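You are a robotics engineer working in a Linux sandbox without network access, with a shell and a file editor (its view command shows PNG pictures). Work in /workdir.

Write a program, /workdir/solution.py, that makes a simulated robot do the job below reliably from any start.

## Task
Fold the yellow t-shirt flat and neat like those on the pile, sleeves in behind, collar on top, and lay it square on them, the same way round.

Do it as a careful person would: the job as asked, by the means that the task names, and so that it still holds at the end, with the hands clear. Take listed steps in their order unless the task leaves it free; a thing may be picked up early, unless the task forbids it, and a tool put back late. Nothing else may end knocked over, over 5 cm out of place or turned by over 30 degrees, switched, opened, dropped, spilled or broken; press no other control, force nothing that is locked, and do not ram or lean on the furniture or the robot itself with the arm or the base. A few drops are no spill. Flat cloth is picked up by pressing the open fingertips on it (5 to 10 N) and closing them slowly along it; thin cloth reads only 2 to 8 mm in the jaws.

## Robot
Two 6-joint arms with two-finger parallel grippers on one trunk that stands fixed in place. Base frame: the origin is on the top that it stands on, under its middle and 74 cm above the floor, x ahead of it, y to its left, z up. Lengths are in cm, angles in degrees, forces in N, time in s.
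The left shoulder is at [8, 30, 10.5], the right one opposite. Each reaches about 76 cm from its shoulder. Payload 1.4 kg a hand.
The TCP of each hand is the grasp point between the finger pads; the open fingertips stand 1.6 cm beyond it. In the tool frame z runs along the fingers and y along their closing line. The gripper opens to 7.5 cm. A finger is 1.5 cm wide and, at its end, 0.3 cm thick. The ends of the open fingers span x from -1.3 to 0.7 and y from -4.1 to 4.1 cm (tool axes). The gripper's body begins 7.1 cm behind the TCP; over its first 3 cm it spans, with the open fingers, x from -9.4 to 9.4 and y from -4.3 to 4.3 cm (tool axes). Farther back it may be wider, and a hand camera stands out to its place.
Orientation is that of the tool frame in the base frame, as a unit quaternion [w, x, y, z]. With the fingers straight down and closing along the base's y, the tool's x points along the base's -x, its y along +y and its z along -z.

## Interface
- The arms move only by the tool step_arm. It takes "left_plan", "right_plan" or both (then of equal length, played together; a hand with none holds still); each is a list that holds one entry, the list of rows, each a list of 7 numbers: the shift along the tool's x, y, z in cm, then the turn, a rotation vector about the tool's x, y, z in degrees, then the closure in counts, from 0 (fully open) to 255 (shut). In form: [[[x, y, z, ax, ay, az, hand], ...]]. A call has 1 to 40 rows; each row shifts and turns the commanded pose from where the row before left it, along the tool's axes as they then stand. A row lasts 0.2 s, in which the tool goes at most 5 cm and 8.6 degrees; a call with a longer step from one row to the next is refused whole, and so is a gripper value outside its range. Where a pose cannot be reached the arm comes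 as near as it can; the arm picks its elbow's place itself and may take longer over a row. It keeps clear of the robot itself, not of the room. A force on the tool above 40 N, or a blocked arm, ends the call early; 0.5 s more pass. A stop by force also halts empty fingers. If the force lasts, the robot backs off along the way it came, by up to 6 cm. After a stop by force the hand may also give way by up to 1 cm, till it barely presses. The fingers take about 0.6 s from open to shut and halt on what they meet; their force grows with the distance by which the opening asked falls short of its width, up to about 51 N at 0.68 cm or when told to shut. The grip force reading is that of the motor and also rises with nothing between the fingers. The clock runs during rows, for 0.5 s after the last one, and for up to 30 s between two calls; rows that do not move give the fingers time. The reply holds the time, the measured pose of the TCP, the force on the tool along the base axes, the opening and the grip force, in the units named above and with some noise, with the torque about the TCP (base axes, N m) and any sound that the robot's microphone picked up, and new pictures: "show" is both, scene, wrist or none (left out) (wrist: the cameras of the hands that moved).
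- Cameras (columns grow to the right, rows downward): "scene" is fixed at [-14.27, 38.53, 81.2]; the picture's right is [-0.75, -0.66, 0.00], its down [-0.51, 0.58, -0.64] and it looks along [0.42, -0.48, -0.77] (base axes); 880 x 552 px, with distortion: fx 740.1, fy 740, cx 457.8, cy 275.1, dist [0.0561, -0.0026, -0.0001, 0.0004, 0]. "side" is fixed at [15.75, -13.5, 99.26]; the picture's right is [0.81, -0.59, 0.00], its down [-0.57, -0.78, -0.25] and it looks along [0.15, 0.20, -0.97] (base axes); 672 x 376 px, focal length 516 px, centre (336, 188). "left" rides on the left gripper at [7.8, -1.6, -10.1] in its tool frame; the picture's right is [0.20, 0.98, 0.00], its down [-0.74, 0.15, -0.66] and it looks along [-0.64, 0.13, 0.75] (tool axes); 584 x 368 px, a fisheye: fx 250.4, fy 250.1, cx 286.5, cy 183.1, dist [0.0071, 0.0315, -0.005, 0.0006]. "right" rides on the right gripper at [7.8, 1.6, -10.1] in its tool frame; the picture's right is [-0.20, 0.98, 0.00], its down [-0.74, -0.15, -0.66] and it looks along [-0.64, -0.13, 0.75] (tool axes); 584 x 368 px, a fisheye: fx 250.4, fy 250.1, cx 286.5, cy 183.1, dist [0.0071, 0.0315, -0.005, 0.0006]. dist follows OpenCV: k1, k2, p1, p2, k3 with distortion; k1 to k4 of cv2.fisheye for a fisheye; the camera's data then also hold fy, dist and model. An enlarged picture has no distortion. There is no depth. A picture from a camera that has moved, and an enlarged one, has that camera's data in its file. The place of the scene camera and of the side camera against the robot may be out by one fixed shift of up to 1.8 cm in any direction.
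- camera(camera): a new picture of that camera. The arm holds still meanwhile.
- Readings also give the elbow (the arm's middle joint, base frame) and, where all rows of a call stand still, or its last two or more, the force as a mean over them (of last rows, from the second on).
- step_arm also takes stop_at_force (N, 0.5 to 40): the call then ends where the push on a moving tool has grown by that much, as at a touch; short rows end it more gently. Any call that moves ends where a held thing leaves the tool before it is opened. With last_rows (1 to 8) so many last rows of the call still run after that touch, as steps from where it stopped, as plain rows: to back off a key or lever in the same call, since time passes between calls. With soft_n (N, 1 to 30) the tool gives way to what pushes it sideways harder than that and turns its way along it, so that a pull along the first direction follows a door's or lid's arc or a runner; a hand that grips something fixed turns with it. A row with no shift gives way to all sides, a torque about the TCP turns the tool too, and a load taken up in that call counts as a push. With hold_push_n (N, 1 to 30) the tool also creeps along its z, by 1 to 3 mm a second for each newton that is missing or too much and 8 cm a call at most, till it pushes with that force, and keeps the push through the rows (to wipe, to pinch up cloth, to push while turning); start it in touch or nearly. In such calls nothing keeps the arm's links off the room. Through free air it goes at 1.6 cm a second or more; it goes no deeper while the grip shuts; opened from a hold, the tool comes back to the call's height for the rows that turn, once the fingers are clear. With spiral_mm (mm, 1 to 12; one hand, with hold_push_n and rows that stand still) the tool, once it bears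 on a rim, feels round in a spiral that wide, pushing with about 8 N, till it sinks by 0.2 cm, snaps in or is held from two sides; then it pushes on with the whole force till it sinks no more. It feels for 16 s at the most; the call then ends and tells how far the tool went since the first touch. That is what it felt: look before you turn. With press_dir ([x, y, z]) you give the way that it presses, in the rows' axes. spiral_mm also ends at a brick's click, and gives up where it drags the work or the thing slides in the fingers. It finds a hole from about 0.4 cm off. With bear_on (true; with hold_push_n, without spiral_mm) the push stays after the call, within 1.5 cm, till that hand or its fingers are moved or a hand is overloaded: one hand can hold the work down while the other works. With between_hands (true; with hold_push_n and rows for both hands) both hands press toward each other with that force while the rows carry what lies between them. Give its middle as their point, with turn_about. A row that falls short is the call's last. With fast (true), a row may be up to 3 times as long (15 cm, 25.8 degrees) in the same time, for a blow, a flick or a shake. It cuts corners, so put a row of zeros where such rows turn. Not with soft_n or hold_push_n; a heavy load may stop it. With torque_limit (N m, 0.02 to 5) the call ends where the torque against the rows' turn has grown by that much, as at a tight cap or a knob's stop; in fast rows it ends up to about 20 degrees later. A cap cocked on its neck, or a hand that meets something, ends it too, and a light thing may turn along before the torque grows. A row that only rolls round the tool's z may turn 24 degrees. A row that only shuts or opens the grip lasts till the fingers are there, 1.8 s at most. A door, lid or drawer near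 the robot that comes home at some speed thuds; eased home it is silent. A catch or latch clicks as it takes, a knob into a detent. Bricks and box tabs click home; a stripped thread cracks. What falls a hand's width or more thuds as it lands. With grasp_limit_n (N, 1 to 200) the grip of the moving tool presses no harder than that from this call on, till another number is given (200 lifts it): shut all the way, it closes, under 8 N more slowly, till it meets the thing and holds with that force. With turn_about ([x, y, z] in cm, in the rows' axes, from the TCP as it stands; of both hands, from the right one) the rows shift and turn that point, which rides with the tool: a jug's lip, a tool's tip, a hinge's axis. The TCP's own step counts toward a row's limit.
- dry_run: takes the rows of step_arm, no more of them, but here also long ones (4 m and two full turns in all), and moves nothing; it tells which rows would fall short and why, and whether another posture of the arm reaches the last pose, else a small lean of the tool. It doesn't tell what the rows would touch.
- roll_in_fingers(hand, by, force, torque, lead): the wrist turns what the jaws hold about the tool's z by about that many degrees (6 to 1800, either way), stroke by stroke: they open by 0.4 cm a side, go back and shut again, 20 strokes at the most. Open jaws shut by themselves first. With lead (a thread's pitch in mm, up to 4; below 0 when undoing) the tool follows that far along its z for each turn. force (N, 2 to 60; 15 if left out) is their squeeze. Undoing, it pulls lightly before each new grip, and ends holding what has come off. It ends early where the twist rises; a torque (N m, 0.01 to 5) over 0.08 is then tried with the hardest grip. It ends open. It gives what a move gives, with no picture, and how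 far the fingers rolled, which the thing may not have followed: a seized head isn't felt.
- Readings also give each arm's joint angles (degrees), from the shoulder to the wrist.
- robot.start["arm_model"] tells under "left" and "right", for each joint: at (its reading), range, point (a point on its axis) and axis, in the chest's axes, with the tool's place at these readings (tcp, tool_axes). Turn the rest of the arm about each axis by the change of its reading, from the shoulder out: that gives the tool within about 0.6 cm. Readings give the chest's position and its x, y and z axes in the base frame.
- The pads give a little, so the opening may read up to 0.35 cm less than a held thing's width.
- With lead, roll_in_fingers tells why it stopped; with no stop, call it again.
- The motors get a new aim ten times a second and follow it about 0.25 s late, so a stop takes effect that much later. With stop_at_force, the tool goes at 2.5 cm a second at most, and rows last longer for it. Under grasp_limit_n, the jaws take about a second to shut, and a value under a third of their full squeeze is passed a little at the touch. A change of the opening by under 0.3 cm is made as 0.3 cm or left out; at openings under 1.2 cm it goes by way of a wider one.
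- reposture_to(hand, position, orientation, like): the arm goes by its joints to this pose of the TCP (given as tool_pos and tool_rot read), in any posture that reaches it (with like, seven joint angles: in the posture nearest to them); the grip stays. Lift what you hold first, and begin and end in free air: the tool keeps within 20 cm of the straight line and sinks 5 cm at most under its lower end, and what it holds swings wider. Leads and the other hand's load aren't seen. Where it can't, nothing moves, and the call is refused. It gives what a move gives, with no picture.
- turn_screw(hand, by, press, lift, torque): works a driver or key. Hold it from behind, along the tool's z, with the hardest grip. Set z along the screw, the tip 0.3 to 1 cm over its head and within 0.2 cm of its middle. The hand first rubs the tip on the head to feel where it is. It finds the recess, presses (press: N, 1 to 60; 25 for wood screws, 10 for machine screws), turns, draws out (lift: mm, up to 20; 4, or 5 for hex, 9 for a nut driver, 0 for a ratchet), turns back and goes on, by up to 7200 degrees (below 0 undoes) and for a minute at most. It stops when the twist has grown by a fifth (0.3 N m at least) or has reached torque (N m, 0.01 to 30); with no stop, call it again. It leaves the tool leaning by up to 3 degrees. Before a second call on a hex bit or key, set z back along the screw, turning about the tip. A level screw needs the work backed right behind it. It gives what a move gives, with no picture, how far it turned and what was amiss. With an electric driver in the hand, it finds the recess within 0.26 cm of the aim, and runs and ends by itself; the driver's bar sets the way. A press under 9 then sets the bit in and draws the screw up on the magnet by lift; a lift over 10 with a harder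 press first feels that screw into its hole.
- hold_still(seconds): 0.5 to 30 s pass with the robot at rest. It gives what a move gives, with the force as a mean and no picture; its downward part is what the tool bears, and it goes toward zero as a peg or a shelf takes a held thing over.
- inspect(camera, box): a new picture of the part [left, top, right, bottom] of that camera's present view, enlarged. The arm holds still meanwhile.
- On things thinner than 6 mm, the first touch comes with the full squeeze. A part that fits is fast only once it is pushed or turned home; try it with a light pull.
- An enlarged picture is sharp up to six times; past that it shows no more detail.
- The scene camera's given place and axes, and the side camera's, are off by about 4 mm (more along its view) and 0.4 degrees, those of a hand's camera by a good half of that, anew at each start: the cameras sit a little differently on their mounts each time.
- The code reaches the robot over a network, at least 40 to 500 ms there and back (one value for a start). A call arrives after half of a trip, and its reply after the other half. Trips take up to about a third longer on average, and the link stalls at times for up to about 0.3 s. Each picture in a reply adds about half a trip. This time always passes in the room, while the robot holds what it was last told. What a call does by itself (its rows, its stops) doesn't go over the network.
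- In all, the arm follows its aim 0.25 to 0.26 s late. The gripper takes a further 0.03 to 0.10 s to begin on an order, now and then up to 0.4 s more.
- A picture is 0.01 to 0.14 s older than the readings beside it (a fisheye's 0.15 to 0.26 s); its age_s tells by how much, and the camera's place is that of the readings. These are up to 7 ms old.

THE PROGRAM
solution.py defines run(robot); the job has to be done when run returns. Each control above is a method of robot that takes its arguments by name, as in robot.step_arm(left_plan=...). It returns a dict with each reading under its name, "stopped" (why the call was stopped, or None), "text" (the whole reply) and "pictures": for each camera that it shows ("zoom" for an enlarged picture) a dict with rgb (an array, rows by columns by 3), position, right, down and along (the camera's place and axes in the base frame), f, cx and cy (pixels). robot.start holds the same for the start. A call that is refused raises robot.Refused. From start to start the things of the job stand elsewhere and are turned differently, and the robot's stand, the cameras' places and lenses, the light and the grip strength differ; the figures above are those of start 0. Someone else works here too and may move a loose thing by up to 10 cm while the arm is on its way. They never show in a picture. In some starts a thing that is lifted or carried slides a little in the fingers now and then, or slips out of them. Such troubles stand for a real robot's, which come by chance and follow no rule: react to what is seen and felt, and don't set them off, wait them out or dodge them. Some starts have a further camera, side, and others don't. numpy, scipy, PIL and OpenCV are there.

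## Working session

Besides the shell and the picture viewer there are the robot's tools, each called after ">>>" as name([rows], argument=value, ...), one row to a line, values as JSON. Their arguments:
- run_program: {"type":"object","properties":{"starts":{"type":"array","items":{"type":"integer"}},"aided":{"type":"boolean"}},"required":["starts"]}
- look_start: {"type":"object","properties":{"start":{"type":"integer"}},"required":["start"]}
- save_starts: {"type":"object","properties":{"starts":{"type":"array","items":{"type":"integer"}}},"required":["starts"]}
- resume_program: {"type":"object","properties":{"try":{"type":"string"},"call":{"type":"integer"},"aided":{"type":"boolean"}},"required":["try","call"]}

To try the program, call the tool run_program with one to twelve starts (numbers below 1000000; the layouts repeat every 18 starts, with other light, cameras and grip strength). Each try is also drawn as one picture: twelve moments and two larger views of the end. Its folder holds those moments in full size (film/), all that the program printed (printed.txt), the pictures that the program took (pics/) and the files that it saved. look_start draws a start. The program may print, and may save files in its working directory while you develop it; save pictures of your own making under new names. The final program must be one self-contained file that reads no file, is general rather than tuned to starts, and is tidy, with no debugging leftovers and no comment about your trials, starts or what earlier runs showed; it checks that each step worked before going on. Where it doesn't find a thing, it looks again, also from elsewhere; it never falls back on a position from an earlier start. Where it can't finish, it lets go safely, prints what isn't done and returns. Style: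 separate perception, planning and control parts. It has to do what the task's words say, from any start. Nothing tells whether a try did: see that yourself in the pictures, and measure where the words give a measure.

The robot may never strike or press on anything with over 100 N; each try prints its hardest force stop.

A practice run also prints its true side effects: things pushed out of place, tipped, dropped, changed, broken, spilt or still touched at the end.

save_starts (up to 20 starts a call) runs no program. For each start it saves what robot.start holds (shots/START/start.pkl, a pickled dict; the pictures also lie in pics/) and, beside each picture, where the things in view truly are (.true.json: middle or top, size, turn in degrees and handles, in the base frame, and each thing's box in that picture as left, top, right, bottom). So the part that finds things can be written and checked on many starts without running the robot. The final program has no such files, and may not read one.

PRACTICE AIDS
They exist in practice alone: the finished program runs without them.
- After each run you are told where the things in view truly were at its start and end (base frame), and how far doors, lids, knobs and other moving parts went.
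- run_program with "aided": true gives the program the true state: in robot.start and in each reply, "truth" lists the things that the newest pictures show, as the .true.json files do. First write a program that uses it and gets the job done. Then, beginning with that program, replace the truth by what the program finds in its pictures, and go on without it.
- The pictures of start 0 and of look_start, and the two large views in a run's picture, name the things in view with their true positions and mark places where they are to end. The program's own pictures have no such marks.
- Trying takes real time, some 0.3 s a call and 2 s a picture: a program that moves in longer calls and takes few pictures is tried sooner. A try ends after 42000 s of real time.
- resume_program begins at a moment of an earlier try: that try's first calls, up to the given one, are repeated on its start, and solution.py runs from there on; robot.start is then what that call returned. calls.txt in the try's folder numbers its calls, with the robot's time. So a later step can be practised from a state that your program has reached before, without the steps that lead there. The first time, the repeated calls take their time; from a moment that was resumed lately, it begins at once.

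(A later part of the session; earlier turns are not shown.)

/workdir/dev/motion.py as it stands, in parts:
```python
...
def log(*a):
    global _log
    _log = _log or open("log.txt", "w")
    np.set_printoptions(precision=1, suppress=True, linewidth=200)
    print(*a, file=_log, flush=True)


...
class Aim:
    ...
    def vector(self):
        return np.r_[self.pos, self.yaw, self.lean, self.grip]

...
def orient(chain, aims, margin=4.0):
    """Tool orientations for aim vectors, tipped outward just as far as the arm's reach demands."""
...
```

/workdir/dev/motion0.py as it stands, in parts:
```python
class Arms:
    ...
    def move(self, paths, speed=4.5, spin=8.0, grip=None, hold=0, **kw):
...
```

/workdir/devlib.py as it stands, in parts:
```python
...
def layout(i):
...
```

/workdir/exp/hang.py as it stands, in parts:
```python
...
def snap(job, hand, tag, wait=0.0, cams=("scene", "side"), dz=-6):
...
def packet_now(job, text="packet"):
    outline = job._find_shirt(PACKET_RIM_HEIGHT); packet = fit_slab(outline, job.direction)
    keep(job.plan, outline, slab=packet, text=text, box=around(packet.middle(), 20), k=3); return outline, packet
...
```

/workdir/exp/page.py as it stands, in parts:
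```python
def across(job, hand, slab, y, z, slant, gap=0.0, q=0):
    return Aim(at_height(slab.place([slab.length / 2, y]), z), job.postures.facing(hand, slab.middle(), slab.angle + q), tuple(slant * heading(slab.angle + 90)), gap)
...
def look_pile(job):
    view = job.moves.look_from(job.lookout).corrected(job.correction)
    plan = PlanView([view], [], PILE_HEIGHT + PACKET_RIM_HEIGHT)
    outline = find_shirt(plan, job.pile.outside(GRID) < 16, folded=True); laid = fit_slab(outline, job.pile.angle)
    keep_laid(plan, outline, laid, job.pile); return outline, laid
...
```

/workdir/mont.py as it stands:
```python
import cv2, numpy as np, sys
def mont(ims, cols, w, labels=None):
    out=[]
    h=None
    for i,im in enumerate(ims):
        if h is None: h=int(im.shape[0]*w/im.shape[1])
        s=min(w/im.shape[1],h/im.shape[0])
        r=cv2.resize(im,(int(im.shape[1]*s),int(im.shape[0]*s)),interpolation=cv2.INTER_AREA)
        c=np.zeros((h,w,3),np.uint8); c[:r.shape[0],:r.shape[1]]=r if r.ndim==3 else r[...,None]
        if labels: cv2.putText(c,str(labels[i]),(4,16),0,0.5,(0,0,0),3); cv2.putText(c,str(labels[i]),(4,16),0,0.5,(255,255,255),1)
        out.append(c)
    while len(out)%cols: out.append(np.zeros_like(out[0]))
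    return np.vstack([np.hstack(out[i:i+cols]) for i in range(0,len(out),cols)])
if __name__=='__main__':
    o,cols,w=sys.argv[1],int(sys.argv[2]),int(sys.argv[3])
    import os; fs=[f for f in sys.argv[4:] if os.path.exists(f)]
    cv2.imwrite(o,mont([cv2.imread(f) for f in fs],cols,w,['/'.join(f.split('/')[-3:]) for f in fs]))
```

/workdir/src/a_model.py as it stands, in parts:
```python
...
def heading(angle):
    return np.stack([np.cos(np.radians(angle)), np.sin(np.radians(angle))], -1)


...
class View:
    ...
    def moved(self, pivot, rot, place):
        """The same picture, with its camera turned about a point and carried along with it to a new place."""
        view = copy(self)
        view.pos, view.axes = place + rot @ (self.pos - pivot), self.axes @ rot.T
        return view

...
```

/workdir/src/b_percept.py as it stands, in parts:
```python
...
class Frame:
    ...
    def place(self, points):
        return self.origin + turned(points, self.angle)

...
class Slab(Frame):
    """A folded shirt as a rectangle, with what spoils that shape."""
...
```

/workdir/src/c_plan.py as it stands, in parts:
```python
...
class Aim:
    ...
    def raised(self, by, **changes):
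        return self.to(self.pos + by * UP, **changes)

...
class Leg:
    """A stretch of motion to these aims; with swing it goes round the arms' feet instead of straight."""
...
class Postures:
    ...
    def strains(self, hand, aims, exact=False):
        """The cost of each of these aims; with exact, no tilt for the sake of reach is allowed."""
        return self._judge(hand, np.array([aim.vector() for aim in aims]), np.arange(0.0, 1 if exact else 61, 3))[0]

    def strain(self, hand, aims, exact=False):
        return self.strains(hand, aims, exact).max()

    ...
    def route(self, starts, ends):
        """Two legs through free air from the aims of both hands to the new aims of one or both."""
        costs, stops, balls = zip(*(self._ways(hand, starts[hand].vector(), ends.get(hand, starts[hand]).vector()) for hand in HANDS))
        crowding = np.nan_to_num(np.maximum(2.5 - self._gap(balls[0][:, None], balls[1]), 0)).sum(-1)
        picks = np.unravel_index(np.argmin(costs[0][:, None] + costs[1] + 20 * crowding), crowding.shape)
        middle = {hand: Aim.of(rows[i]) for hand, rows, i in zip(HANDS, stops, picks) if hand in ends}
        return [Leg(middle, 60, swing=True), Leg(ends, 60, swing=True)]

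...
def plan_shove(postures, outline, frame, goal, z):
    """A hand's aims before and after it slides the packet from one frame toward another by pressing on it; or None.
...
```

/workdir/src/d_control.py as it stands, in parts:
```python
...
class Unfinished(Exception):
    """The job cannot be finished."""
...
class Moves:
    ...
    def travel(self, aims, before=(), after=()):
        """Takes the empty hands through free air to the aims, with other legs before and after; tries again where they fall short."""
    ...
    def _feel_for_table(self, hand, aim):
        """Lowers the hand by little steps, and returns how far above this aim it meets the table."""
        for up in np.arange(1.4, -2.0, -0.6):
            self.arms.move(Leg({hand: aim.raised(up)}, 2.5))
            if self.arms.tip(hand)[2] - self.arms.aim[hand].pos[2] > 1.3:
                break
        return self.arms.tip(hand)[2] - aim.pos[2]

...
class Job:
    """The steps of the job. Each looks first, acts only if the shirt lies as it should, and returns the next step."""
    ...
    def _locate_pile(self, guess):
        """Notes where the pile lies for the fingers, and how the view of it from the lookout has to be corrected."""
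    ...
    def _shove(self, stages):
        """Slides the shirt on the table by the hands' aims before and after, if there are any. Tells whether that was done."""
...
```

```bash
cd /workdir && sed -n 290,570p src/d_control.py; cat src/dev.py
```

```text
        self.arms.move(*(replace(leg, speed=20, seconds=1.6) for leg in self.postures.route(self.arms.aim, {hand: laying.above})))
        self.eyes.view(hand)  # dev
        self._check_grip([hand])
        self.arms.move(*(Leg({hand: aim}, 12) for aim in laying.lowering), Leg({hand: laying.lowering[-1]}),
                       *(Leg({hand: aim}, 12, 0.6) for aim in laying.leaving))
        self.released = []

    def put_down(self):
        """After a mishap: lays whatever hangs in the hands in the middle of the table, and clears them."""
        released = self.released
        for _ in range(3):
            try:
                held = [hand for hand in HANDS if self.arms.holds(hand) and self.arms.tip(hand)[2] > 7]
                idle = [hand for hand in HANDS if hand not in held]
                if idle:
                    self._let_go(idle)
                    self.released = released
                if held:
                    centre = self.postures.site.centre
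                    aims = {hand: Aim(at_height(centre + [-2, SIDE[hand] * 14], 4.0), SIDE[hand] * -20.0) for hand in held}
                    high = {hand: aim.to(at_height(aim.pos, max(self.arms.tip(hand)[2], 25.0))) for hand, aim in aims.items()}
                    self.arms.move(*self.postures.route(self.arms.aim, high), Leg(aims, 30))
                    self._let_go(held)
                return
            except Interrupted:
                continue


class Job:
    """The steps of the job. Each looks first, acts only if the shirt lies as it should, and returns the next step."""

    MOST_STEPS = 70

    def __init__(self, robot):
        self.arms = Arms(robot)
        self.eyes = Eyes(robot, self.arms)
        self.edges = find_table(self.eyes.plan(0.0))
        self.postures = Postures(self.arms.chains, Site(self.edges))
        self.moves = Moves(self.arms, self.eyes, self.postures)
        self.rng = np.random.default_rng(0)
        self.pile = self.lookout = self.correction = self.direction = None
        self.steps_left, self.repeats, self.misses, self.stalls, self.restarts = self.MOST_STEPS, 0, 0, 0, 0

    def work(self):
        step = self.survey
        step = first_step(self) or step  # dev
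        while step:
            if self.steps_left == 0:
                raise Unfinished("the shirt did not come to lie neatly on the pile")
            self.steps_left -= 1
            log("STEP", step.__name__, self.arms.reading["time"]); check_cap(self, step)  # dev
            try:
                following, self.misses = step(), 0
            except Interrupted:
                log("TROUBLE", sys.exc_info()[1])  # dev
                self.moves.put_down()
                following, self.misses = step, self.misses + 1
            step, self.repeats = following, self.repeats + 1 if following == step else 0

    def _note_pile(self, frame):
        self.pile = Slab(frame.origin, frame.angle)
        self.postures.site = Site(self.edges, self.pile)

    def _sight_pile(self, guess):
        """Looks for the pile with the hands' cameras, first at a rough placing of it, till one has it in full view."""
        sweep = [Frame(self.arms.chains[hand].foot + 17 * heading(SIDE[hand] * bearing), SIDE[hand] * bearing)
                 for bearing in (55, 15, 100, -30) for hand in HANDS]
        tries = 0
        while guess or sweep:
            guess = guess or sweep.pop(0)
            self.lookout = self.postures.lookout(self.eyes.on_hands, Slab(guess.origin, guess.angle))
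            view = self.moves.look_from(self.lookout)
            plan = PlanView([view], [], PILE_RIM_HEIGHT)
            found = find_pile(plan)
            if found: keep_pile(plan, found)  # dev
            if found and found.fit.mean() > 0.4 and on_grid(plan.seen, found.place(FOLDED.points)).mean() > 0.95 - 0.1 * tries:
                return view, found
            guess, tries = (found, tries + 1) if tries < 3 else (None, 0)
        raise Unfinished("the pile was not found")

    def _locate_pile(self, guess):
        """Notes where the pile lies for the fingers, and how the view of it from the lookout has to be corrected."""
        view, found = self._sight_pile(guess)
        self._note_pile(found)
        for _ in range(2):
            plan = PlanView([self.moves.look_from(self.postures.close_look(self.pile))], [], PILE_RIM_HEIGHT)
            found = find_pile(plan, self.pile.angle)
            if found: keep_pile(plan, found)  # dev
            change = length(found.place(FOLDED.middle) - self.pile.middle()) if found else np.inf
            if change < 6:
                self._note_pile(Slab(found.origin, found.angle).moved(found.place(FOLDED.middle), self.pile.angle))
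            if change < 2:
                break
        self.correction = camera_error(view, self.pile)
        log("NOTE correction", self.correction)  # dev
        self.moves.rest()

    def _find_shirt(self, z):
        """The shirt's outline. Where the fixed cameras show too little of it, the hands' cameras look too."""
        site, plan = self.postures.site, self.eyes.plan(z)
        outline = find_shirt(plan, site.table)
        places = [self.pile.middle(), site.centre, site.centre + [-5, 35], site.centre - [5, 35]]
        while places and (outline is None or outline.sure.mean() < 0.6):
            if outline:
                places.sort(key=lambda place: length(outline.rim[~outline.sure] - place).mean())
            plan.add(self.moves.look_from(self.postures.lookout(self.eyes.on_hands, self.pile.moved(places.pop(0), 90.0))), [])
            self.moves.rest()
            outline = find_shirt(plan, site.table)
        if outline is None or outline.sure.sum() < 20:
            raise Unfinished("the yellow shirt was not found on the table")
        self.plan = plan  # dev
        return outline

    def _passes(self, flaw):
        """Whether to go on with work of this flaw. The demand eases with each new beginning, and ends when no other is possible."""
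        log("NOTE flaw", round(float(flaw), 2))  # dev
        return flaw <= (1 + 0.15 * self.restarts if self.steps_left > 14 else 3)

    def _begin_anew(self):
        self.restarts, self.moves.released = self.restarts + 1, []
        return self.open_up

    def _shove(self, stages):
        """Slides the shirt on the table by the hands' aims before and after, if there are any. Tells whether that was done."""
        if not stages or self.repeats > 5:
            return False
        self.moves.shove(*({hand: self.postures.pressing(hand, aim) for hand, aim in aims.items()} for aims in stages))
        self.direction += np.mean([end.yaw - stages[0][hand].yaw for hand, end in stages[1].items()])
        self.moves.rest(list(stages[0]))
        return True

    def survey(self):
        """Finds the table's edges and the pile."""
        self.moves.rest()
        self.edges = find_table(self.eyes.plan(0.0))
        self._locate_pile(find_pile(self.eyes.plan(PILE_RIM_HEIGHT))
                          or find_pile(PlanView([self.eyes.view(hand) for hand in HANDS], [], PILE_RIM_HEIGHT)))
        log("site", self.postures.site.front, self.postures.site.lane, self.pile)  # dev
        return self.open_up

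    def open_up(self):
        """One move toward a shirt that lies open. The last one lays it face down, with its near side folded onto its back."""
        outline = self._find_shirt(0.4)
        site, match = self.postures.site, recognise(outline)
        note = f" {match and round(match.score)} A{area_of(outline.mask):.0f} P{area_of(outline.printed):.0f} t{self.arms.reading['time']:.0f}"  # dev
        line = open_fold_line(outline, match, site) if match and self.misses < 3 else None
        aims = line is not None and self.postures.share(line_grasps(line))
        if aims:
            keep(self.plan, outline, match, line_grasps(line), "fold" + note)  # dev
            across = (aims["left"].pos - aims["right"].pos)[:2]
            flap_ahead = (line[0] - match.place(OPEN.middle)) @ turned(across, -90) > 0
            self.moves.spread(aims, np.clip(site.front - 32.5, 12.0, 15.5), taut=True)
            self.direction, self.stalls = 90.0 * np.sign(across @ heading(match.angle)), 0
            return self.fold_far_side if flap_ahead and print_area(outline, match) > 2.5 else self.open_up
        depth, choices = min(3.0 + self.misses, 5.0), []
        self.stalls = self.stalls + 1 if match and self.stalls < 6 else 0
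        if self.stalls:
            choices = (shoulder_grasps if self.stalls in (4, 6) else side_grasps)(outline, match, site, depth)
        tag = "corner" if not choices else "shoulder" if self.stalls in (4, 6) else "side"  # dev
        choices += corner_grasps(outline, site, self.moves.released, depth, self.rng)
        possible = list(itertools.islice(filter(None, map(self.postures.share, choices)), max(self.misses, 1)))
        aims = possible[-1] if possible else plan_fetch(self.postures, outline, self.pile)
        if not aims:
            raise Unfinished("the yellow shirt lies out of reach")
        keep(self.plan, outline, match, [Grasp(a.pos[:2], a.yaw + 90, a.gap) for a in aims.values()], tag + note)  # dev
        (self.moves.spread if len(aims) == 2 else self.moves.drag_out)(aims)
        return self.open_up

    def fold_far_side(self):
        """Folds the far side and sleeve onto the shirt's back, which leaves a strip."""
        outline = self._find_shirt(0.4)
        match = recognise(outline)
        keep(self.plan, outline, match, text="first")  # dev
        if not match or abs(wrapped(match.angle - self.direction)) > 30 or print_area(outline, match) > 2.5:
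            return self.open_up
        if not self._passes(near_side_flaw(outline, match)):
            return self.open_up
        beyond = cuff_overhang(match, self.postures.site)
        log("NOTE beyond", round(beyond, 1))  # dev
        if beyond > 0:
            slide = plan_slide(self.postures, match, Frame(match.origin - [beyond + 1.5, 0], match.angle), 6.0)
            return self.fold_far_side if self._shove(slide) else self.open_up
        flip = self.misses < 3 and self._passes(far_side_flaw(match)) and plan_side_flip(self.postures, outline, match)
        if not flip:
            return self.open_up
        self.moves.flip(flip, outline, match)
        return self.fold_hem

    def fold_hem(self):
        """Folds the strip's hem onto its shoulders, which leaves a packet."""
        outline = self._find_shirt(1.0)
        strip = fit_slab(outline, self.direction)
        keep(self.plan, outline, slab=strip, text="strip")  # dev
        if self.misses > 3 or not self._passes(strip.flaw(SHIRT_LENGTH)):
            return self._begin_anew()
        flip = plan_hem_flip(self.postures, outline, strip)
        if flip:
            self.moves.flip(flip, outline, strip)
            return self.check_pile
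        goal = place_for_hem_flip(self.postures, outline, strip)
        return self.fold_hem if self._shove(goal and plan_slide(self.postures, strip, goal, 4.0)) else self._begin_anew()

    def check_pile(self):
        """Looks at the pile again, since it may have been moved."""
        self._locate_pile(self.pile)
        return self.carry

    def carry(self):
        """Turns the packet face up and lays it on the pile."""
        outline = self._find_shirt(PACKET_RIM_HEIGHT)
        packet = fit_slab(outline, self.direction)
        keep(self.plan, outline, slab=packet, text="packet")  # dev
        if self.pile.outside(packet.middle()) < 0:
            return self.square_up
        if self.misses > 3 or not self._passes(packet.flaw(PACKET_LENGTH)) or print_area(outline, packet) > 20:
            return self._begin_anew()
        laying = plan_laying(self.postures, packet, self.pile)
        if laying is None:
            raise Unfinished("the shirt is folded, but the pile is out of reach")
        hand, quarter = laying.hand, -laying.quarter
        scoop = plan_scoop(self.postures, hand, quarter, packet)
        if scoop:
            log("NOTE laying", hand, laying.quarter, laying.cost)  # dev
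            self.moves.scoop(hand, scoop, outline, packet)
            self.moves.lay(laying)
            return self.square_up
        goal = place_for_scoop(self.postures, hand, quarter, packet)
        return self.carry if self._shove(goal and plan_shove(self.postures, outline, packet, goal, 0.6)) else self._begin_anew()

    def square_up(self):
        """Slides the shirt square on the pile, or takes it off again if it is not neat. Returns None when the job is done."""
        view = self.moves.look_from(self.lookout).corrected(self.correction)
        plan = PlanView([view], [], PILE_HEIGHT + PACKET_RIM_HEIGHT)
        outline = find_shirt(plan, self.pile.outside(GRID) < 16, folded=True)
        if outline is None:
            self.moves.rest()
            return self._begin_anew()
        self._note_pile(moved_pile(PlanView([view], [], PILE_RIM_HEIGHT), self.pile) or self.pile)
        laid = fit_slab(outline, self.pile.angle)
        keep_laid(plan, outline, laid, self.pile)  # dev
        flaw = 0.7 * laid.flaw(FOLDED_LENGTH) if print_area(outline, laid) > 8 else np.inf
        askew = length(laid.middle() - self.pile.middle()) + 0.2 * abs(wrapped(laid.angle - self.pile.angle))
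        if askew > 1.0 + 0.1 * self.repeats and self.repeats < 6 and flaw < 2:
            goal = laid.moved(self.pile.middle(), self.pile.angle)
            shove = plan_shove(self.postures, outline, laid, goal, PILE_HEIGHT + 0.5 - 0.15 * self.repeats)
            if shove:
                self.moves.shove(*shove)
                return self.square_up
        if askew < 2.2 and flaw <= 1.2:
            return None
        aims = self.steps_left > 14 and plan_fetch(self.postures, outline, self.pile)
        if not aims:
            raise Unfinished("the shirt lies on the pile, but not neatly")
        check_cap(self, self.open_up, 0)  # dev
        self.moves.drag_out(aims)
        self.restarts += 1
        return self.open_up


def run(robot):
    cv2.setNumThreads(1)
    log_truth(robot.start)  # dev
    job = Job(robot)
    try:
        job.work()
    except Unfinished as reason:
        print(f"Not done: {reason}.")
        job.moves.put_down()
    try:
        job.moves.rest(place=(30.0, 22.0, 28.0))
    except Interrupted as trouble:
        print(f"Not done: the hands are not clear of the work ({trouble}).")

import time, os, sys
_log = None
def log(*a):
    global _log
    _log = _log or open("log.txt", "w")
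    np.set_printoptions(precision=1, suppress=True, linewidth=200)
    print(*a, file=_log, flush=True)
TRUTH = {}
PILE = {}
CAP, REDO = 260, False
_p = [0]
def log_picture(camera, reply):
    _p[0] += 1
    log(f"      picture {_p[0]} {camera} t={reply.get('time')}")
def true_pile():
    a = PILE["yaw"] - 90
    return Slab(np.array(PILE["centre"][:2]) - FOLDED_LENGTH / 2 * heading(a), a)
def around(p, r=18):
    c = np.rint(p); return (c[0] - r, c[0] + r, c[1] - r, c[1] + r)
def keep_pile(plan, m):
    text = f"pile {m.score:.0f} {m.fit.mean():.2f}"
    if PILE: t = true_pile(); text += f" {t.local(m.place(FOLDED.middle)) - FOLDED.middle} {wrapped(m.angle - t.angle):.1f}"
    keep(plan, None, m, text=text, box=around(np.clip(m.place(FOLDED.middle), (-1, -66), (46, 66))))
def keep_laid(plan, outline, slab, ref):
    keep(plan, outline, slab=slab, text=f"laid {ref.local(slab.middle()) - [ref.length / 2, 0]} {wrapped(slab.angle - ref.angle):.0f} P{print_area(outline, slab):.0f}", box=around(ref.middle(), 20), k=4, also=ref)
    local_truth()
def check_cap(job, step, cap=None):
    if step == job.open_up and job.arms.reading["time"] > (CAP if cap is None or REDO else cap): raise Unfinished("cap")
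def local_truth():
    if PILE:
        t = true_pile(); log("   ON PILE", t.local(np.array(TRUTH["own_corners"] + [TRUTH["neck"]])).round(1).tolist(), {k: v for k, v in TRUTH.items() if k not in ("name", "own_corners", "neck", "box")})
def log_truth(r):
    for t in r.get("truth", []):
        if "teal" in t["name"] and (t["centre"], t["yaw"]) != (PILE.get("centre"), PILE.get("yaw")):
            PILE.update(t); log("      truth pile", t["centre"], t["yaw"])
    t = [t for t in r.get("truth", []) if t["name"].startswith("yellow")]
    if t and t[0].get("own_corners") != TRUTH.get("own_corners"):
        TRUTH.update(t[0])
        log("      truth", t[0].get("own_corners"), "neck", t[0].get("neck"), "open", t[0].get("lies_open"), "top", t[0].get("top_z"))
def sketch(plan, outline=None, match=None, grasps=(), text="", box=(2, 54, -36, 36), k=2, truth=None, slab=None, also=None):
    i0, i1 = [int((v - GRID_ORIGIN[0]) / CELL) for v in box[:2]]; j0, j1 = [int((v - GRID_ORIGIN[1]) / CELL) for v in box[2:]]
    im = cv2.resize(plan.rgb[i0:i1 + 1, j0:j1 + 1][::-1, ::-1, ::-1].copy(), None, fx=k, fy=k, interpolation=cv2.INTER_CUBIC)
    px = lambda p: (int(round((box[3] - p[1]) / CELL * k + k / 2)), int(round((box[1] - p[0]) / CELL * k + k / 2)))
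    if outline is not None:
        for p, s in zip(outline.rim[::2], outline.sure[::2]): cv2.circle(im, px(p), 0, (255, 255, 255) if s else (0, 0, 255), -1)
    if match is not None:
        for p, f in zip(match.place((OPEN if len(match.fit) == len(OPEN.points) else FOLDED).points), match.fit): cv2.circle(im, px(p), 2 if f > .5 else 1, (0, 255, 0) if f > .5 else (255, 0, 255), -1)
    if slab is not None:
        cv2.polylines(im, [np.array([px(p) for p in slab.place(np.array([[0, -.5], [1, -.5], [1, .5], [0, .5]]) * [slab.length, slab.width])])], True, (255, 0, 255), 1)
        text += f" {slab.length:.1f}x{slab.width:.1f} tp{slab.taper:.1f} sk{slab.skew:.1f} ov{slab.overhang:.1f} f{slab.fill:.2f} c{slab.collar:.1f}"
        log("   slab", slab.origin, round(float(slab.angle), 1), text)
    if also is not None:
        cv2.polylines(im, [np.array([px(p) for p in also.place(np.array([[0, -.5], [1, -.5], [1, .5], [0, .5]]) * [also.length, also.width])])], True, (0, 255, 0), 1)
    for g in grasps:
        d = heading(g.closing) * g.gap / 2
        cv2.line(im, px(g.point - d), px(g.point + d), (0, 0, 255), 2)
    truth = truth or TRUTH
    if truth.get("own_corners"):
        for n, p in zip("hhssn", truth["own_corners"] + [truth["neck"]]): cv2.putText(im, n, (px(p)[0] - 4, px(p)[1] + 4), 0, .5, (0, 0, 0), 1)
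    cv2.putText(im, text, (4, im.shape[0] - 8), 0, .55, (0, 0, 0), 3); cv2.putText(im, text, (4, im.shape[0] - 8), 0, .55, (255, 255, 255), 1)
    return im
_n = [0]
def keep(plan, outline=None, match=None, grasps=(), text="", **k):
    _n[0] += 1
    cv2.imwrite(f"s{_n[0]:02d}.jpg", sketch(plan, outline, match, grasps, text, **k))
    np.savez_compressed(f"s{_n[0]:02d}.npz", rgb=plan.rgb, seen=plan.seen, truth=np.array(TRUTH["own_corners"] + [TRUTH["neck"]] if TRUTH.get("own_corners") else []))
    log(f"== s{_n[0]:02d}", text, [(g.point, round(float(g.closing)), g.gap) for g in grasps])
def first_step(job): return None
def start_number():
    try: return int(os.getcwd().split("start")[-1].split("_")[0])
    except ValueError: return 0
```

```bash
cd /workdir && cat exp/resume.py exp/hang.py exp/page.py exp/set.py build.py show.sh devlib.py
```

```text
import pickle
_run = run
def first_step(job):
    for h in HANDS:
        a = Aim(np.array([31.0, SIDE[h] * 42.0, 14.0]), SIDE[h] * -10.0, gap=4.5); R = orient(job.arms.chains[h], a.vector()[None])[0][0]
        if length(job.arms.tip(h) - a.pos) < 2: job.arms.aim[h], job.arms.sent[h] = a, (a.pos - R @ TIP_IN_TOOL, R)
    if FIRST in ("carry", "square_up"): job.survey()
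    else:
        job.edges = find_table(job.eyes.plan(0.0)); job._note_pile(true_pile())
    c = np.array(TRUTH["own_corners"])[:2, :2].mean(0)
    job.direction = DIRECTION if DIRECTION is not None else angle_of(c - np.array(TRUTH["neck"][:2]))
    return getattr(job, FIRST)
def run(robot):
    if "arm_model" not in robot.start: robot.start["arm_model"] = pickle.load(open("/workdir/shots/0/start.pkl", "rb"))["arm_model"]
    pics = {}
    for c in ("side", "scene"):
        r = robot.camera(camera=c); log_truth(r); pics[c] = r["pictures"][c]
    robot.start["pictures"] = pics
    _run(robot)
CAP = 0

_s = [0]
def snap(job, hand, tag, wait=0.0, cams=("scene", "side"), dz=-6):
    if wait: job.arms.move(Leg({hand: job.arms.aim[hand].raised(0.01)}, seconds=wait))
    ims = []
    for c in cams:
        if c in HANDS: im = job.arms.robot.camera(camera=c)["pictures"][c]["rgb"]
        else:
            v = View(job.arms.robot.start["pictures"][c]); p = job.arms.tip(hand) + [0, 0, dz]; p[2] = max(p[2], 3)
            u = v.project(p); r = 19 * v.focal[0] / ((p - v.pos) @ v.axes[2]); H, W = v.rgb.shape[:2]; r = min(r, H / 2 - 1)
            u = np.clip(u, r, [W - r - 1, H - r - 1])
            rep = job.arms.robot.inspect(camera=c, box=[int(u[0] - r), int(u[1] - r), int(u[0] + r), int(u[1] + r)]); log_truth(rep)
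            im = rep["pictures"]["zoom"]["rgb"]
        ims.append(cv2.resize(im, (int(380 * im.shape[1] / im.shape[0]), 380), interpolation=cv2.INTER_AREA)[..., ::-1])
    im = np.hstack(ims).copy(); cv2.putText(im, tag, (6, 370), 0, .7, (0, 0, 255), 2)
    _s[0] += 1; cv2.imwrite(f"h{_s[0]:02d}.jpg", im); log("== h", _s[0], tag, "tip", job.arms.tip(hand))
def packet_now(job, text="packet"):
    outline = job._find_shirt(PACKET_RIM_HEIGHT); packet = fit_slab(outline, job.direction)
    keep(job.plan, outline, slab=packet, text=text, box=around(packet.middle(), 20), k=3); return outline, packet
def grab(job, hand, quarter, packet, depth=6.5, up=0.38, slant=45.0):
    P = job.postures
    def aim(d, z, slant=slant, gap=0.0):
        ahead, u = gap / 2 * heading(slant)
        return along_middle(P, hand, quarter, packet, packet.length - d - ahead, z + u, slant, gap)
    out, ins, shut = aim(-3, 0, gap=7.5), aim(depth, 0, gap=7.5), aim(depth, 2)
    log("strain", P.strains(hand, [out, ins, shut], True))
    job.moves.travel({hand: out.raised(9.0)}, after=[Leg({hand: out.raised(3.5)}, 12)])
    if up is None: up = job.moves._feel_for_table(hand, out) + 0.2; log("up", up)
    job.arms.move(Leg({hand: out.raised(up)}, 4), Leg({hand: ins.raised(up)}, 6), Leg({hand: ins.raised(up)}), Leg({hand: shut}, seconds=0.8), Leg({hand: shut}))
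    return aim
def e1(job):
    outline, packet = packet_now(job); hand = "left"; M = lambda a, v=14, s=0.2: job.arms.move(Leg({hand: a}, v, s))
    aim = grab(job, hand, -90, packet)
    snap(job, hand, "shut")
    M(aim(9.5, 9, 22)); snap(job, hand, "lift1")
    M(aim(14.5, 15, 0)); snap(job, hand, "lift2")
    M(aim(18, 20, 0)); snap(job, hand, "lift3")
    M(aim(18, 22, 0)); snap(job, hand, "hang", 1.0)
    for s in (-30, -55, 0, 40):
        M(aim(18, 22, s), 14, 1.2); snap(job, hand, f"slant {s}", 0.6)
    raise Unfinished("exp")
Job.exp = e1
Moves.put_down = lambda self: None
def run(robot, _r=run):
    class Stop(BaseException): pass
    def stop(self): raise Stop
    Moves.put_down = stop
    try: _r(robot)
    except Stop: pass
FIRST, DIRECTION = "exp", 110.0

def across(job, hand, slab, y, z, slant, gap=0.0, q=0):
    return Aim(at_height(slab.place([slab.length / 2, y]), z), job.postures.facing(hand, slab.middle(), slab.angle + q), tuple(slant * heading(slab.angle + 90)), gap)
def bring_beside(job, space=1.5):
    for _ in range(4):
        outline, packet = packet_now(job)
        goal = packet.moved(job.pile.place([job.pile.length / 2, -(job.pile.width + packet.width) / 2 - space]), job.pile.angle)
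        log("off", goal.local(packet.middle()) - [packet.length / 2, 0], wrapped(packet.angle - goal.angle))
        if length(goal.middle() - packet.middle()) < 1.5 and abs(wrapped(goal.angle - packet.angle)) < 5 or _ == 3: return outline, packet
        job._shove(plan_shove(job.postures, outline, packet, goal, 0.6))
def side_grab(job, hand, packet, depth, slants=(45, 40, 35, 30, 25, 20, 15, 10), up=None):
    for slant in slants:
        def aim(d, z, gap=0.0):
            ahead, u = gap / 2 * heading(slant)
            return across(job, hand, packet, -packet.width / 2 + d + ahead, z + u, slant, gap)
        out, ins, shut = aim(-2.5, 0, gap=7.5), aim(depth, 0, gap=7.5), aim(depth, 2)
        if job.postures.strain(hand, [out, out.raised(3), ins, shut], True) < 20: break
    log("slant", slant)
    job.moves.travel({hand: out.raised(7.0)}, after=[Leg({hand: out.raised(3.0)}, 12)])
    if up is None: up = job.moves._feel_for_table(hand, out) + 0.2; log("up", up)
    job.arms.move(Leg({hand: out.raised(up)}, 4), Leg({hand: ins.raised(up)}, 6), Leg({hand: ins.raised(up)}), Leg({hand: shut}, seconds=0.8), Leg({hand: shut}))
    return slant
def look_pile(job):
    view = job.moves.look_from(job.lookout).corrected(job.correction)
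    plan = PlanView([view], [], PILE_HEIGHT + PACKET_RIM_HEIGHT)
    outline = find_shirt(plan, job.pile.outside(GRID) < 16, folded=True); laid = fit_slab(outline, job.pile.angle)
    keep_laid(plan, outline, laid, job.pile); return outline, laid
def e3(job):
    hand = "left"; job._locate_pile(job.pile); pile = job.pile
    def M(a, v=12, s=0.2):
        log("tilt", orient(job.arms.chains[hand], a.vector()[None])[1]); job.arms.move(Leg({hand: a}, v, s))
    S = lambda tag: snap(job, hand, tag, cams=("side", "left"), dz=-3)
    outline, packet = bring_beside(job)
    slant = side_grab(job, hand, packet, 5.5); S("shut")
    for y, z, s in ((-22, 6, 15), (-16, 10.5, 0), (-9.5, 11, -10), (-3, 9.5, -20), (2, 7, -25), (5, 5.7, -25)):
        M(across(job, hand, pile, y, z, s)); S(f"y {y}")
    job.arms.move(*(Leg({hand: across(job, hand, pile, y, z, s, 5.0)}, 12, 0.6) for y, z, s in ((9, 6.6, -20), (14, 7.2, -15), (14, 13, 0))))
    look_pile(job)
    raise Unfinished("exp")
Job.exp = e3
def e4(job):
    hand = "left"; job._locate_pile(job.pile); pile = job.pile; P = job.postures
    def M(a, v=12, s=0.2):
        log("tilt", orient(job.arms.chains[hand], a.vector()[None])[1]); job.arms.move(Leg({hand: a}, v, s))
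    S = lambda tag: snap(job, hand, tag, cams=("side", "left"), dz=-3)
    job.pile = off = Slab(pile.place([7, 0]), pile.angle)
    outline, packet = bring_beside(job, 2.5); job.pile = pile
    sh = lambda s, d: replace(s, origin=s.place([d, 0]))
    slant = side_grab(job, hand, sh(packet, 1.5), 5.5); S("shut")
    for d, y, z, s in ((7, -22, 6, 10), (7, -16, 10, 0), (-0.5, -16, 10, 0), (-0.5, -9.5, 11, -15), (-0.5, -3, 9.5, -30), (-0.5, 2, 7, -35), (-0.5, 5, 5.7, -35)):
        M(across(job, hand, sh(pile, d + 1.5), y, z, s))
        if y in (-16, -3, 5): S(f"y {y}")
    job.arms.move(*(Leg({hand: across(job, hand, sh(pile, 1), y, z, s, 4.0)}, 12, 0.6) for y, z, s in ((9, 6.6, -25), (14, 6.6, -10), (14, 13, 0))))
    look_pile(job)
    for x in (16.5, 7):
        A = lambda y, z: Aim(at_height(pile.place([x, y]), z), P.facing(hand, pile.middle(), pile.angle + 90), gap=6.5)
        job.moves.travel({hand: A(-2, 13)}, after=[Leg({hand: A(-1, 7.4)}, 15), Leg({hand: A(12, 6.8)}, 12), Leg({hand: A(12, 13)}, 20)])
    outline, laid = look_pile(job)
    for goal in (laid.moved(laid.middle() + [-2, 2], laid.angle + 25), laid.moved(pile.middle(), pile.angle)):
        st = plan_shove(P, outline, laid, goal, PILE_HEIGHT + 0.6)
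        job.moves.shove(*({h: P.pressing(h, a) for h, a in aims.items()} for aims in st))
        outline, laid = look_pile(job)
    raise Unfinished("exp")
Job.exp = e4
import glob,sys
src=''.join(open(f).read()+'\n' for f in sorted(glob.glob('/workdir/src/[a-d]_*.py')))
if 'final' in sys.argv:
    src=''.join(l for l in src.splitlines(True) if not l.rstrip().endswith('# dev')).rstrip()+'\n'
else:
    src+=open('/workdir/src/dev.py').read()
    for a in sys.argv[1:]: src+=open(a).read()
open('/workdir/solution.py','w').write(src)
d=$(ls -d runs/$1_*); grep -vE "picture|aim" $d/log.txt | awk '/truth \[/{l=$0;next} /^t=/{next} {if(l)print l; l=""; print}' | cut -c1-200; python mont.py tmp/a.jpg 3 640 $d/h*.jpg $d/s0[2-9].jpg
import json,cv2,pickle,glob,sys,os,time,numpy as np
for _f in sorted(glob.glob('/workdir/src/[a-d]_*.py')): exec(compile(open(_f).read(),_f,'exec'))
if os.path.exists('/workdir/src/dev.py'): exec(open('/workdir/src/dev.py').read())
from mont import mont
np.set_printoptions(precision=1,suppress=True,linewidth=200)
def load(f):
    j=json.load(open(f[:-4]+'.json')); j['rgb']=cv2.imread(f)[...,::-1].copy(); return j
def shot(s): return pickle.load(open(f'/workdir/shots/{s}/start.pkl','rb'))
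def truth(i):
    T=[json.load(open(f)) for f in glob.glob(f'/workdir/shots/{i}/pics/*.true.json')]
    return [t for j in T for t in (j if isinstance(j,list) else j.get('things',j))]
def layout(i):
    st=shot(i); t=[t for t in truth(i) if 'teal' in t['name']][0]
    a=t['yaw']-90; pile=Slab(np.array(t['centre'][:2])-FOLDED_LENGTH/2*heading(a),a)
    ch={h:Chain(h,st['arm_model'][h],np.array(st['chest position'])) for h in HANDS}
    f=f'/workdir/tmp/edges{i}.json'
    if not os.path.exists(f):
        class R: start=st
        arms=Arms(R); json.dump([float(v) for v in find_table(PlanView([View(st["pictures"][n],sh) for n,sh in Eyes(R,arms).shifts.items()],arms.balls(),0.0))],open(f,'w'))
    site=Site(json.load(open(f)),pile)
    return pile,site,Postures(ch,site)
```

```bash
cd /workdir && cat tmp/edges*.json | tr ']' '\n' | head -20; for i in 2 5 7 9; do cat tmp/edges$i.json; echo; done
cat > exp/set.py <<'E'
def sgrab(job, hand, packet, side, q, depth=6.5, up=None, dx=0.0, slants=(45, 40, 35, 30, 25, 20)):
    packet = replace(packet, origin=packet.place([dx, 0]))
    for slant in slants:
        def aim(d, z, gap=0.0, slant=slant):
            ahead, u = gap / 2 * heading(slant)
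            return across(job, hand, packet, side * (packet.width / 2 - d - ahead), z + u, -side * slant, gap, q)
        out, ins, shut = aim(-2.5, 0, gap=7.5), aim(depth, 0, gap=7.5), aim(depth, 2)
        if job.postures.strain(hand, [out, out.raised(3), ins, shut], True) < 20: break
    log("slant", slant, job.postures.strains(hand, [out, out.raised(3), ins, shut], True))
    job.moves.travel({hand: out.raised(7.0)}, after=[Leg({hand: out.raised(3.0)}, 12)])
    if up is None: up = job.moves._feel_for_table(hand, out) + 0.2; log("up", up)
    job.arms.move(Leg({hand: out.raised(up)}, 4), Leg({hand: ins.raised(up)}, 6), Leg({hand: ins.raised(up)}), Leg({hand: shut}, seconds=0.8), Leg({hand: shut}))
    return aim
def e5(job):
    hand = "left"; job._locate_pile(job.pile); pile = job.pile; P = job.postures
    def M(a, v=12, s=0.2):
        log("tilt", orient(job.arms.chains[hand], a.vector()[None])[1]); job.arms.move(Leg({hand: a}, v, s))
    S = lambda tag, w=0: snap(job, hand, tag, w, cams=("scene", "side"), dz=-5)
    outline, packet = packet_now(job)
    job._shove(plan_shove(P, outline, packet, packet.moved([31, -6], 50), 0.6))
    outline, packet = packet_now(job)
    q = 0
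    aim = sgrab(job, hand, packet, 1, q); S("shut")
    M(aim(9, 7, slant=22)); M(aim(14, 11.5, slant=0)); S("L")
    M(aim(16.5, 14, slant=0)); S("touch")
    M(aim(17, 21, slant=0)); S("hang", 0.6)
    job.arms.move(*(replace(leg, speed=20, seconds=1.2) for leg in P.route(job.arms.aim, {hand: across(job, hand, pile, 11, 21, 0, q=q)}))); S("above")
    for y, z, s in ((10.5, 17, 0), (7, 14, 15), (2, 11.5, 30), (-2, 8.5, 45), (-4.3, 6, 55)):
        M(across(job, hand, pile, y, z, s, q=q))
        if y < 5: S(f"y {y}")
    job.arms.move(*(Leg({hand: across(job, hand, pile, y, z, s, 4.0, q)}, 12, 0.6) for y, z, s in ((-8, 6.6, 55), (-13, 6.6, 55), (-13, 13, 20))))
    look_pile(job)
    raise Unfinished("exp")
Job.exp = e5
E
python build.py exp/resume.py exp/hang.py exp/page.py exp/set.py
cat > tmp/t4.py <<'E'
exec(open('devlib.py').read()); 
class J: pass
Job_=Job
exec(open('exp/page.py').read())
job=J(); pile,site,P=layout(11); job.postures=P
pk=Slab(np.zeros(2),0,22).moved(np.array([31,-6.]),50)
for q in (0,180):
    print(q,[ (P.strain('left',[across(job,'left',pk,y,2.6,-45,7.5,q)],True)) for y in (9,0)], across(job,'left',pk,0,2.6,-45,7.5,q).yaw)
    print([P.strain('left',[across(job,'left',pile,y,z,s,0,q)],True) for y,z,s in ((11,21,0),(10.5, 17, 0), (7, 14, 15), (2, 11.5, 30), (-2, 8.5, 45), (-4.3, 6, 55),(-13,6.6,55))], across(job,'left',pile,0,2.6,-45,7.5,q).yaw)
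E
python tmp/t4.py
```

```text
[50.5, -34.5, 78.0
[49.5, -44.75, 76.25
[44.75, -49.5, 69.25
[44.75, -49.5, 66.25
[45.5, -40.75, 80.75
[49.75, -44.5, 75.0
[49.5, -34.5, 65.25
[44.75, -39.5, 78.0
[49.5, -44.75, 75.25
[44.75, -31.5, 79.75
[44.75, -39.75, 80.25
[44.5, -39.75, 60.5
[49.75, -44.5, 74.75
[45.0, -39.75, 79.75
[51.0, -35.75, 84.5
[44.75, -39.5, 79.75
[50.25, -44.5, 74.75
[54.75, -77.0, 39.5
[44.75, -39.75, 80.25]
[45.0, -39.75, 79.75]
[44.75, -39.5, 79.75]
[54.75, -77.0, 39.5]
0 [np.float64(7.034403802298257), np.float64(5.111084316818051)] 49.99999999999998
[np.float64(inf), np.float64(inf), np.float64(0.0), np.float64(0.0), np.float64(0.0), np.float64(0.0), np.float64(inf)] 1.000000000000007
180 [np.float64(0.0), np.float64(0.0)] -130.00000000000003
[np.float64(inf), np.float64(inf), np.float64(inf), np.float64(inf), np.float64(inf), np.float64(inf), np.float64(inf)] 181.0
```

```bash
cd /workdir && sed -i 's/(-13, 6.6, 55)/(-13, 6.6, 40)/' exp/set.py && python build.py exp/resume.py exp/hang.py exp/page.py exp/set.py
```

```text
(no output)
```

>>> resume_program(try="032_start47", call=101, aided=true)

```text
start 47: the program ran to its end; ended at 232 s after 57 calls; force stops 0; side effects: none; picture: runs/037_start47/film.png
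truly, at the start (base frame, cm): yellow t-shirt middle [20.9, -3.6, 3.6], its own corners (two of the hem, then the upper outer ends) [[21.6, -2.9, 2.4], [21.2, -2.2, 0.1], [18.2, -7.7, 0.1], [20.4, 6.6, 0.1]], the middle of its top edge [14.2, -1.1, 0.5], 18% lying open; folded teal t-shirt middle [26.5, 34.2, 3.1], turned 91.0 degrees; folded red t-shirt middle [26.5, 35.1, 1.0], turned 88.0 degrees
truly, at the end (base frame, cm): yellow t-shirt middle [30.0, 36.2, 5.3], its own corners (two of the hem, then the upper outer ends) [[18.5, 30.9, 4.5], [33.7, 36.6, 4.9], [42.5, 39.2, 0.1], [24.3, 38.3, 6.8]], the middle of its top edge [20.0, 38.1, 4.6], 27% lying open; folded teal t-shirt middle [26.4, 33.7, 3.1], turned 92.0 degrees; folded red t-shirt middle [26.5, 34.6, 1.0], turned 89.0 degrees
Not done: exp.
```

```bash
cd /workdir && sh show.sh 037
```

```text
      truth pile [26.5, 34.2, 3.1] 91.0
      truth [[31.6, -21.5, 0.7], [38.9, -17.0, 2.5], [37.6, -12.0, 0.9], [36.2, -14.5, 0.5]] neck [35.3, -21.9, 0.2] open 0.29 top 4.7
STEP e5 180.5
== s01 pile 51 0.65 [-0.1  0.7] 2.0 []
== s02 pile 22 0.32 [0.7 0.7] 1.2 []
NOTE correction [-1.  -3.4 -0.1 -1.6  0.1  1.7]
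   slab [ 35.  -22.2] 110.0 packet 21.2x18.8 tp-2.7 sk0.0 ov0.8 f0.95 c0.4
== s03 packet []
      truth [[24.5, -12.5, 0.6], [31.7, -16.2, 1.6], [35.7, -12.6, 1.1], [32.9, -12.8, 0.5]] neck [26.1, -16.1, 0.2] open 0.29 top 4.7
   slab [ 25.2 -16.4] 52.4 packet 21.9x19.0 tp-1.9 sk-0.3 ov0.6 f0.95 c0.2
== s04 packet []
slant 45 [8.7 8.7 6.5 7.1]
up 0.6830967629372855
      truth [[24.9, -12.4, 0.5], [31.8, -16.3, 1.7], [35.8, -12.7, 1.1], [33.0, -12.9, 0.5]] neck [26.2, -16.1, 0.2] open 0.27 top 5.3
== h 1 shut tip [29.7 -6.   1.8]
tilt [0.]
      truth [[27.1, -14.4, 6.2], [32.6, -17.5, 1.8], [36.2, -13.4, 0.9], [32.9, -13.8, 0.9]] neck [27.5, -17.1, 1.9] open 0.21 top 12.7
tilt [10.5]
      truth [[30.1, -16.4, 10.2], [35.1, -19.8, 2.2], [37.8, -15.1, 1.2], [34.2, -15.1, 3.8]] neck [30.0, -17.9, 4.9] open 0.17 top 17.0
== h 2 L tip [ 35.7 -10.8  12.2]
tilt [18.]
      truth [[31.7, -17.4, 11.6], [35.5, -20.2, 2.5], [37.9, -15.3, 1.4], [35.3, -15.9, 5.1]] neck [31.2, -18.7, 6.3] open 0.15 top 18.3
== h 3 touch tip [ 37.3 -11.8  13.5]
tilt [28.5]
      truth [[31.5, -17.7, 17.9], [37.0, -22.8, 1.2], [38.0, -16.7, 0.1], [35.6, -16.9, 11.6]] neck [30.9, -19.3, 12.7] open 0.13 top 24.1
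== h 4 hang tip [ 37.4 -12.2  19.7]
      truth [[20.1, 44.5, 17.1], [33.3, 37.4, 5.0], [42.9, 37.7, 0.2], [26.8, 44.2, 12.1]] neck [22.3, 43.4, 11.2] open 0.19 top 26.9
== h 5 above tip [27.  45.8 21.1]
tilt [6.]
      truth [[19.8, 44.5, 14.4], [33.4, 37.5, 5.1], [43.1, 37.6, 0.4], [25.7, 44.5, 8.6]] neck [21.8, 43.0, 8.2] open 0.19 top 22.7
tilt [0.]
      truth [[19.2, 41.2, 11.7], [33.5, 37.7, 5.2], [42.9, 37.6, 0.3], [24.2, 43.9, 6.0]] neck [21.2, 41.9, 5.2] open 0.18 top 18.8
tilt [0.]
      truth [[19.1, 35.6, 9.2], [33.7, 37.6, 5.2], [42.9, 37.6, 0.3], [24.4, 42.7, 6.3]] neck [21.5, 41.6, 5.0] open 0.2 top 16.1
== h 6 y 2 tip [27.1 36.6 11.8]
tilt [0.]
      truth [[19.0, 32.5, 6.2], [33.9, 37.3, 4.9], [42.4, 38.4, 0.1], [24.9, 40.0, 6.8]] neck [20.7, 39.6, 4.5] open 0.23 top 12.5
== h 7 y -2 tip [27.5 32.4  8.3]
tilt [0.]
      truth [[18.5, 31.5, 4.3], [33.8, 37.0, 4.8], [42.2, 39.4, 0.1], [24.4, 38.6, 6.8]] neck [20.4, 38.9, 4.6] open 0.25 top 10.9
== h 8 y -4.3 tip [27.2 30.8  5.8]
      truth pile [26.4, 33.7, 3.1] 92.0
      truth [[18.5, 30.9, 4.5], [33.7, 36.6, 4.9], [42.5, 39.2, 0.1], [24.3, 38.3, 6.8]] neck [20.0, 38.1, 4.6] open 0.27 top 8.7
   slab [17.8 28.9] 23.5 laid [ 1.1 -1.5] 21 P39 23.0x18.0 tp10.6 sk7.1 ov3.8 f0.83 c1.8
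== s05 laid [ 1.1 -1.5] 21 P39 []
   ON PILE [[3.5, -2.5], [18.8, 2.6], [27.7, 4.9], [9.5, 4.7], [5.2, 4.6]] {'centre': [30.0, 36.2, 5.3], 'corners': [[16.4, 34.1, 6.2], [19.1, 25.4, 5.1], [37.3, 27.4, 7.5], [39.6, 48.7, 0.8]], 'top_z
```

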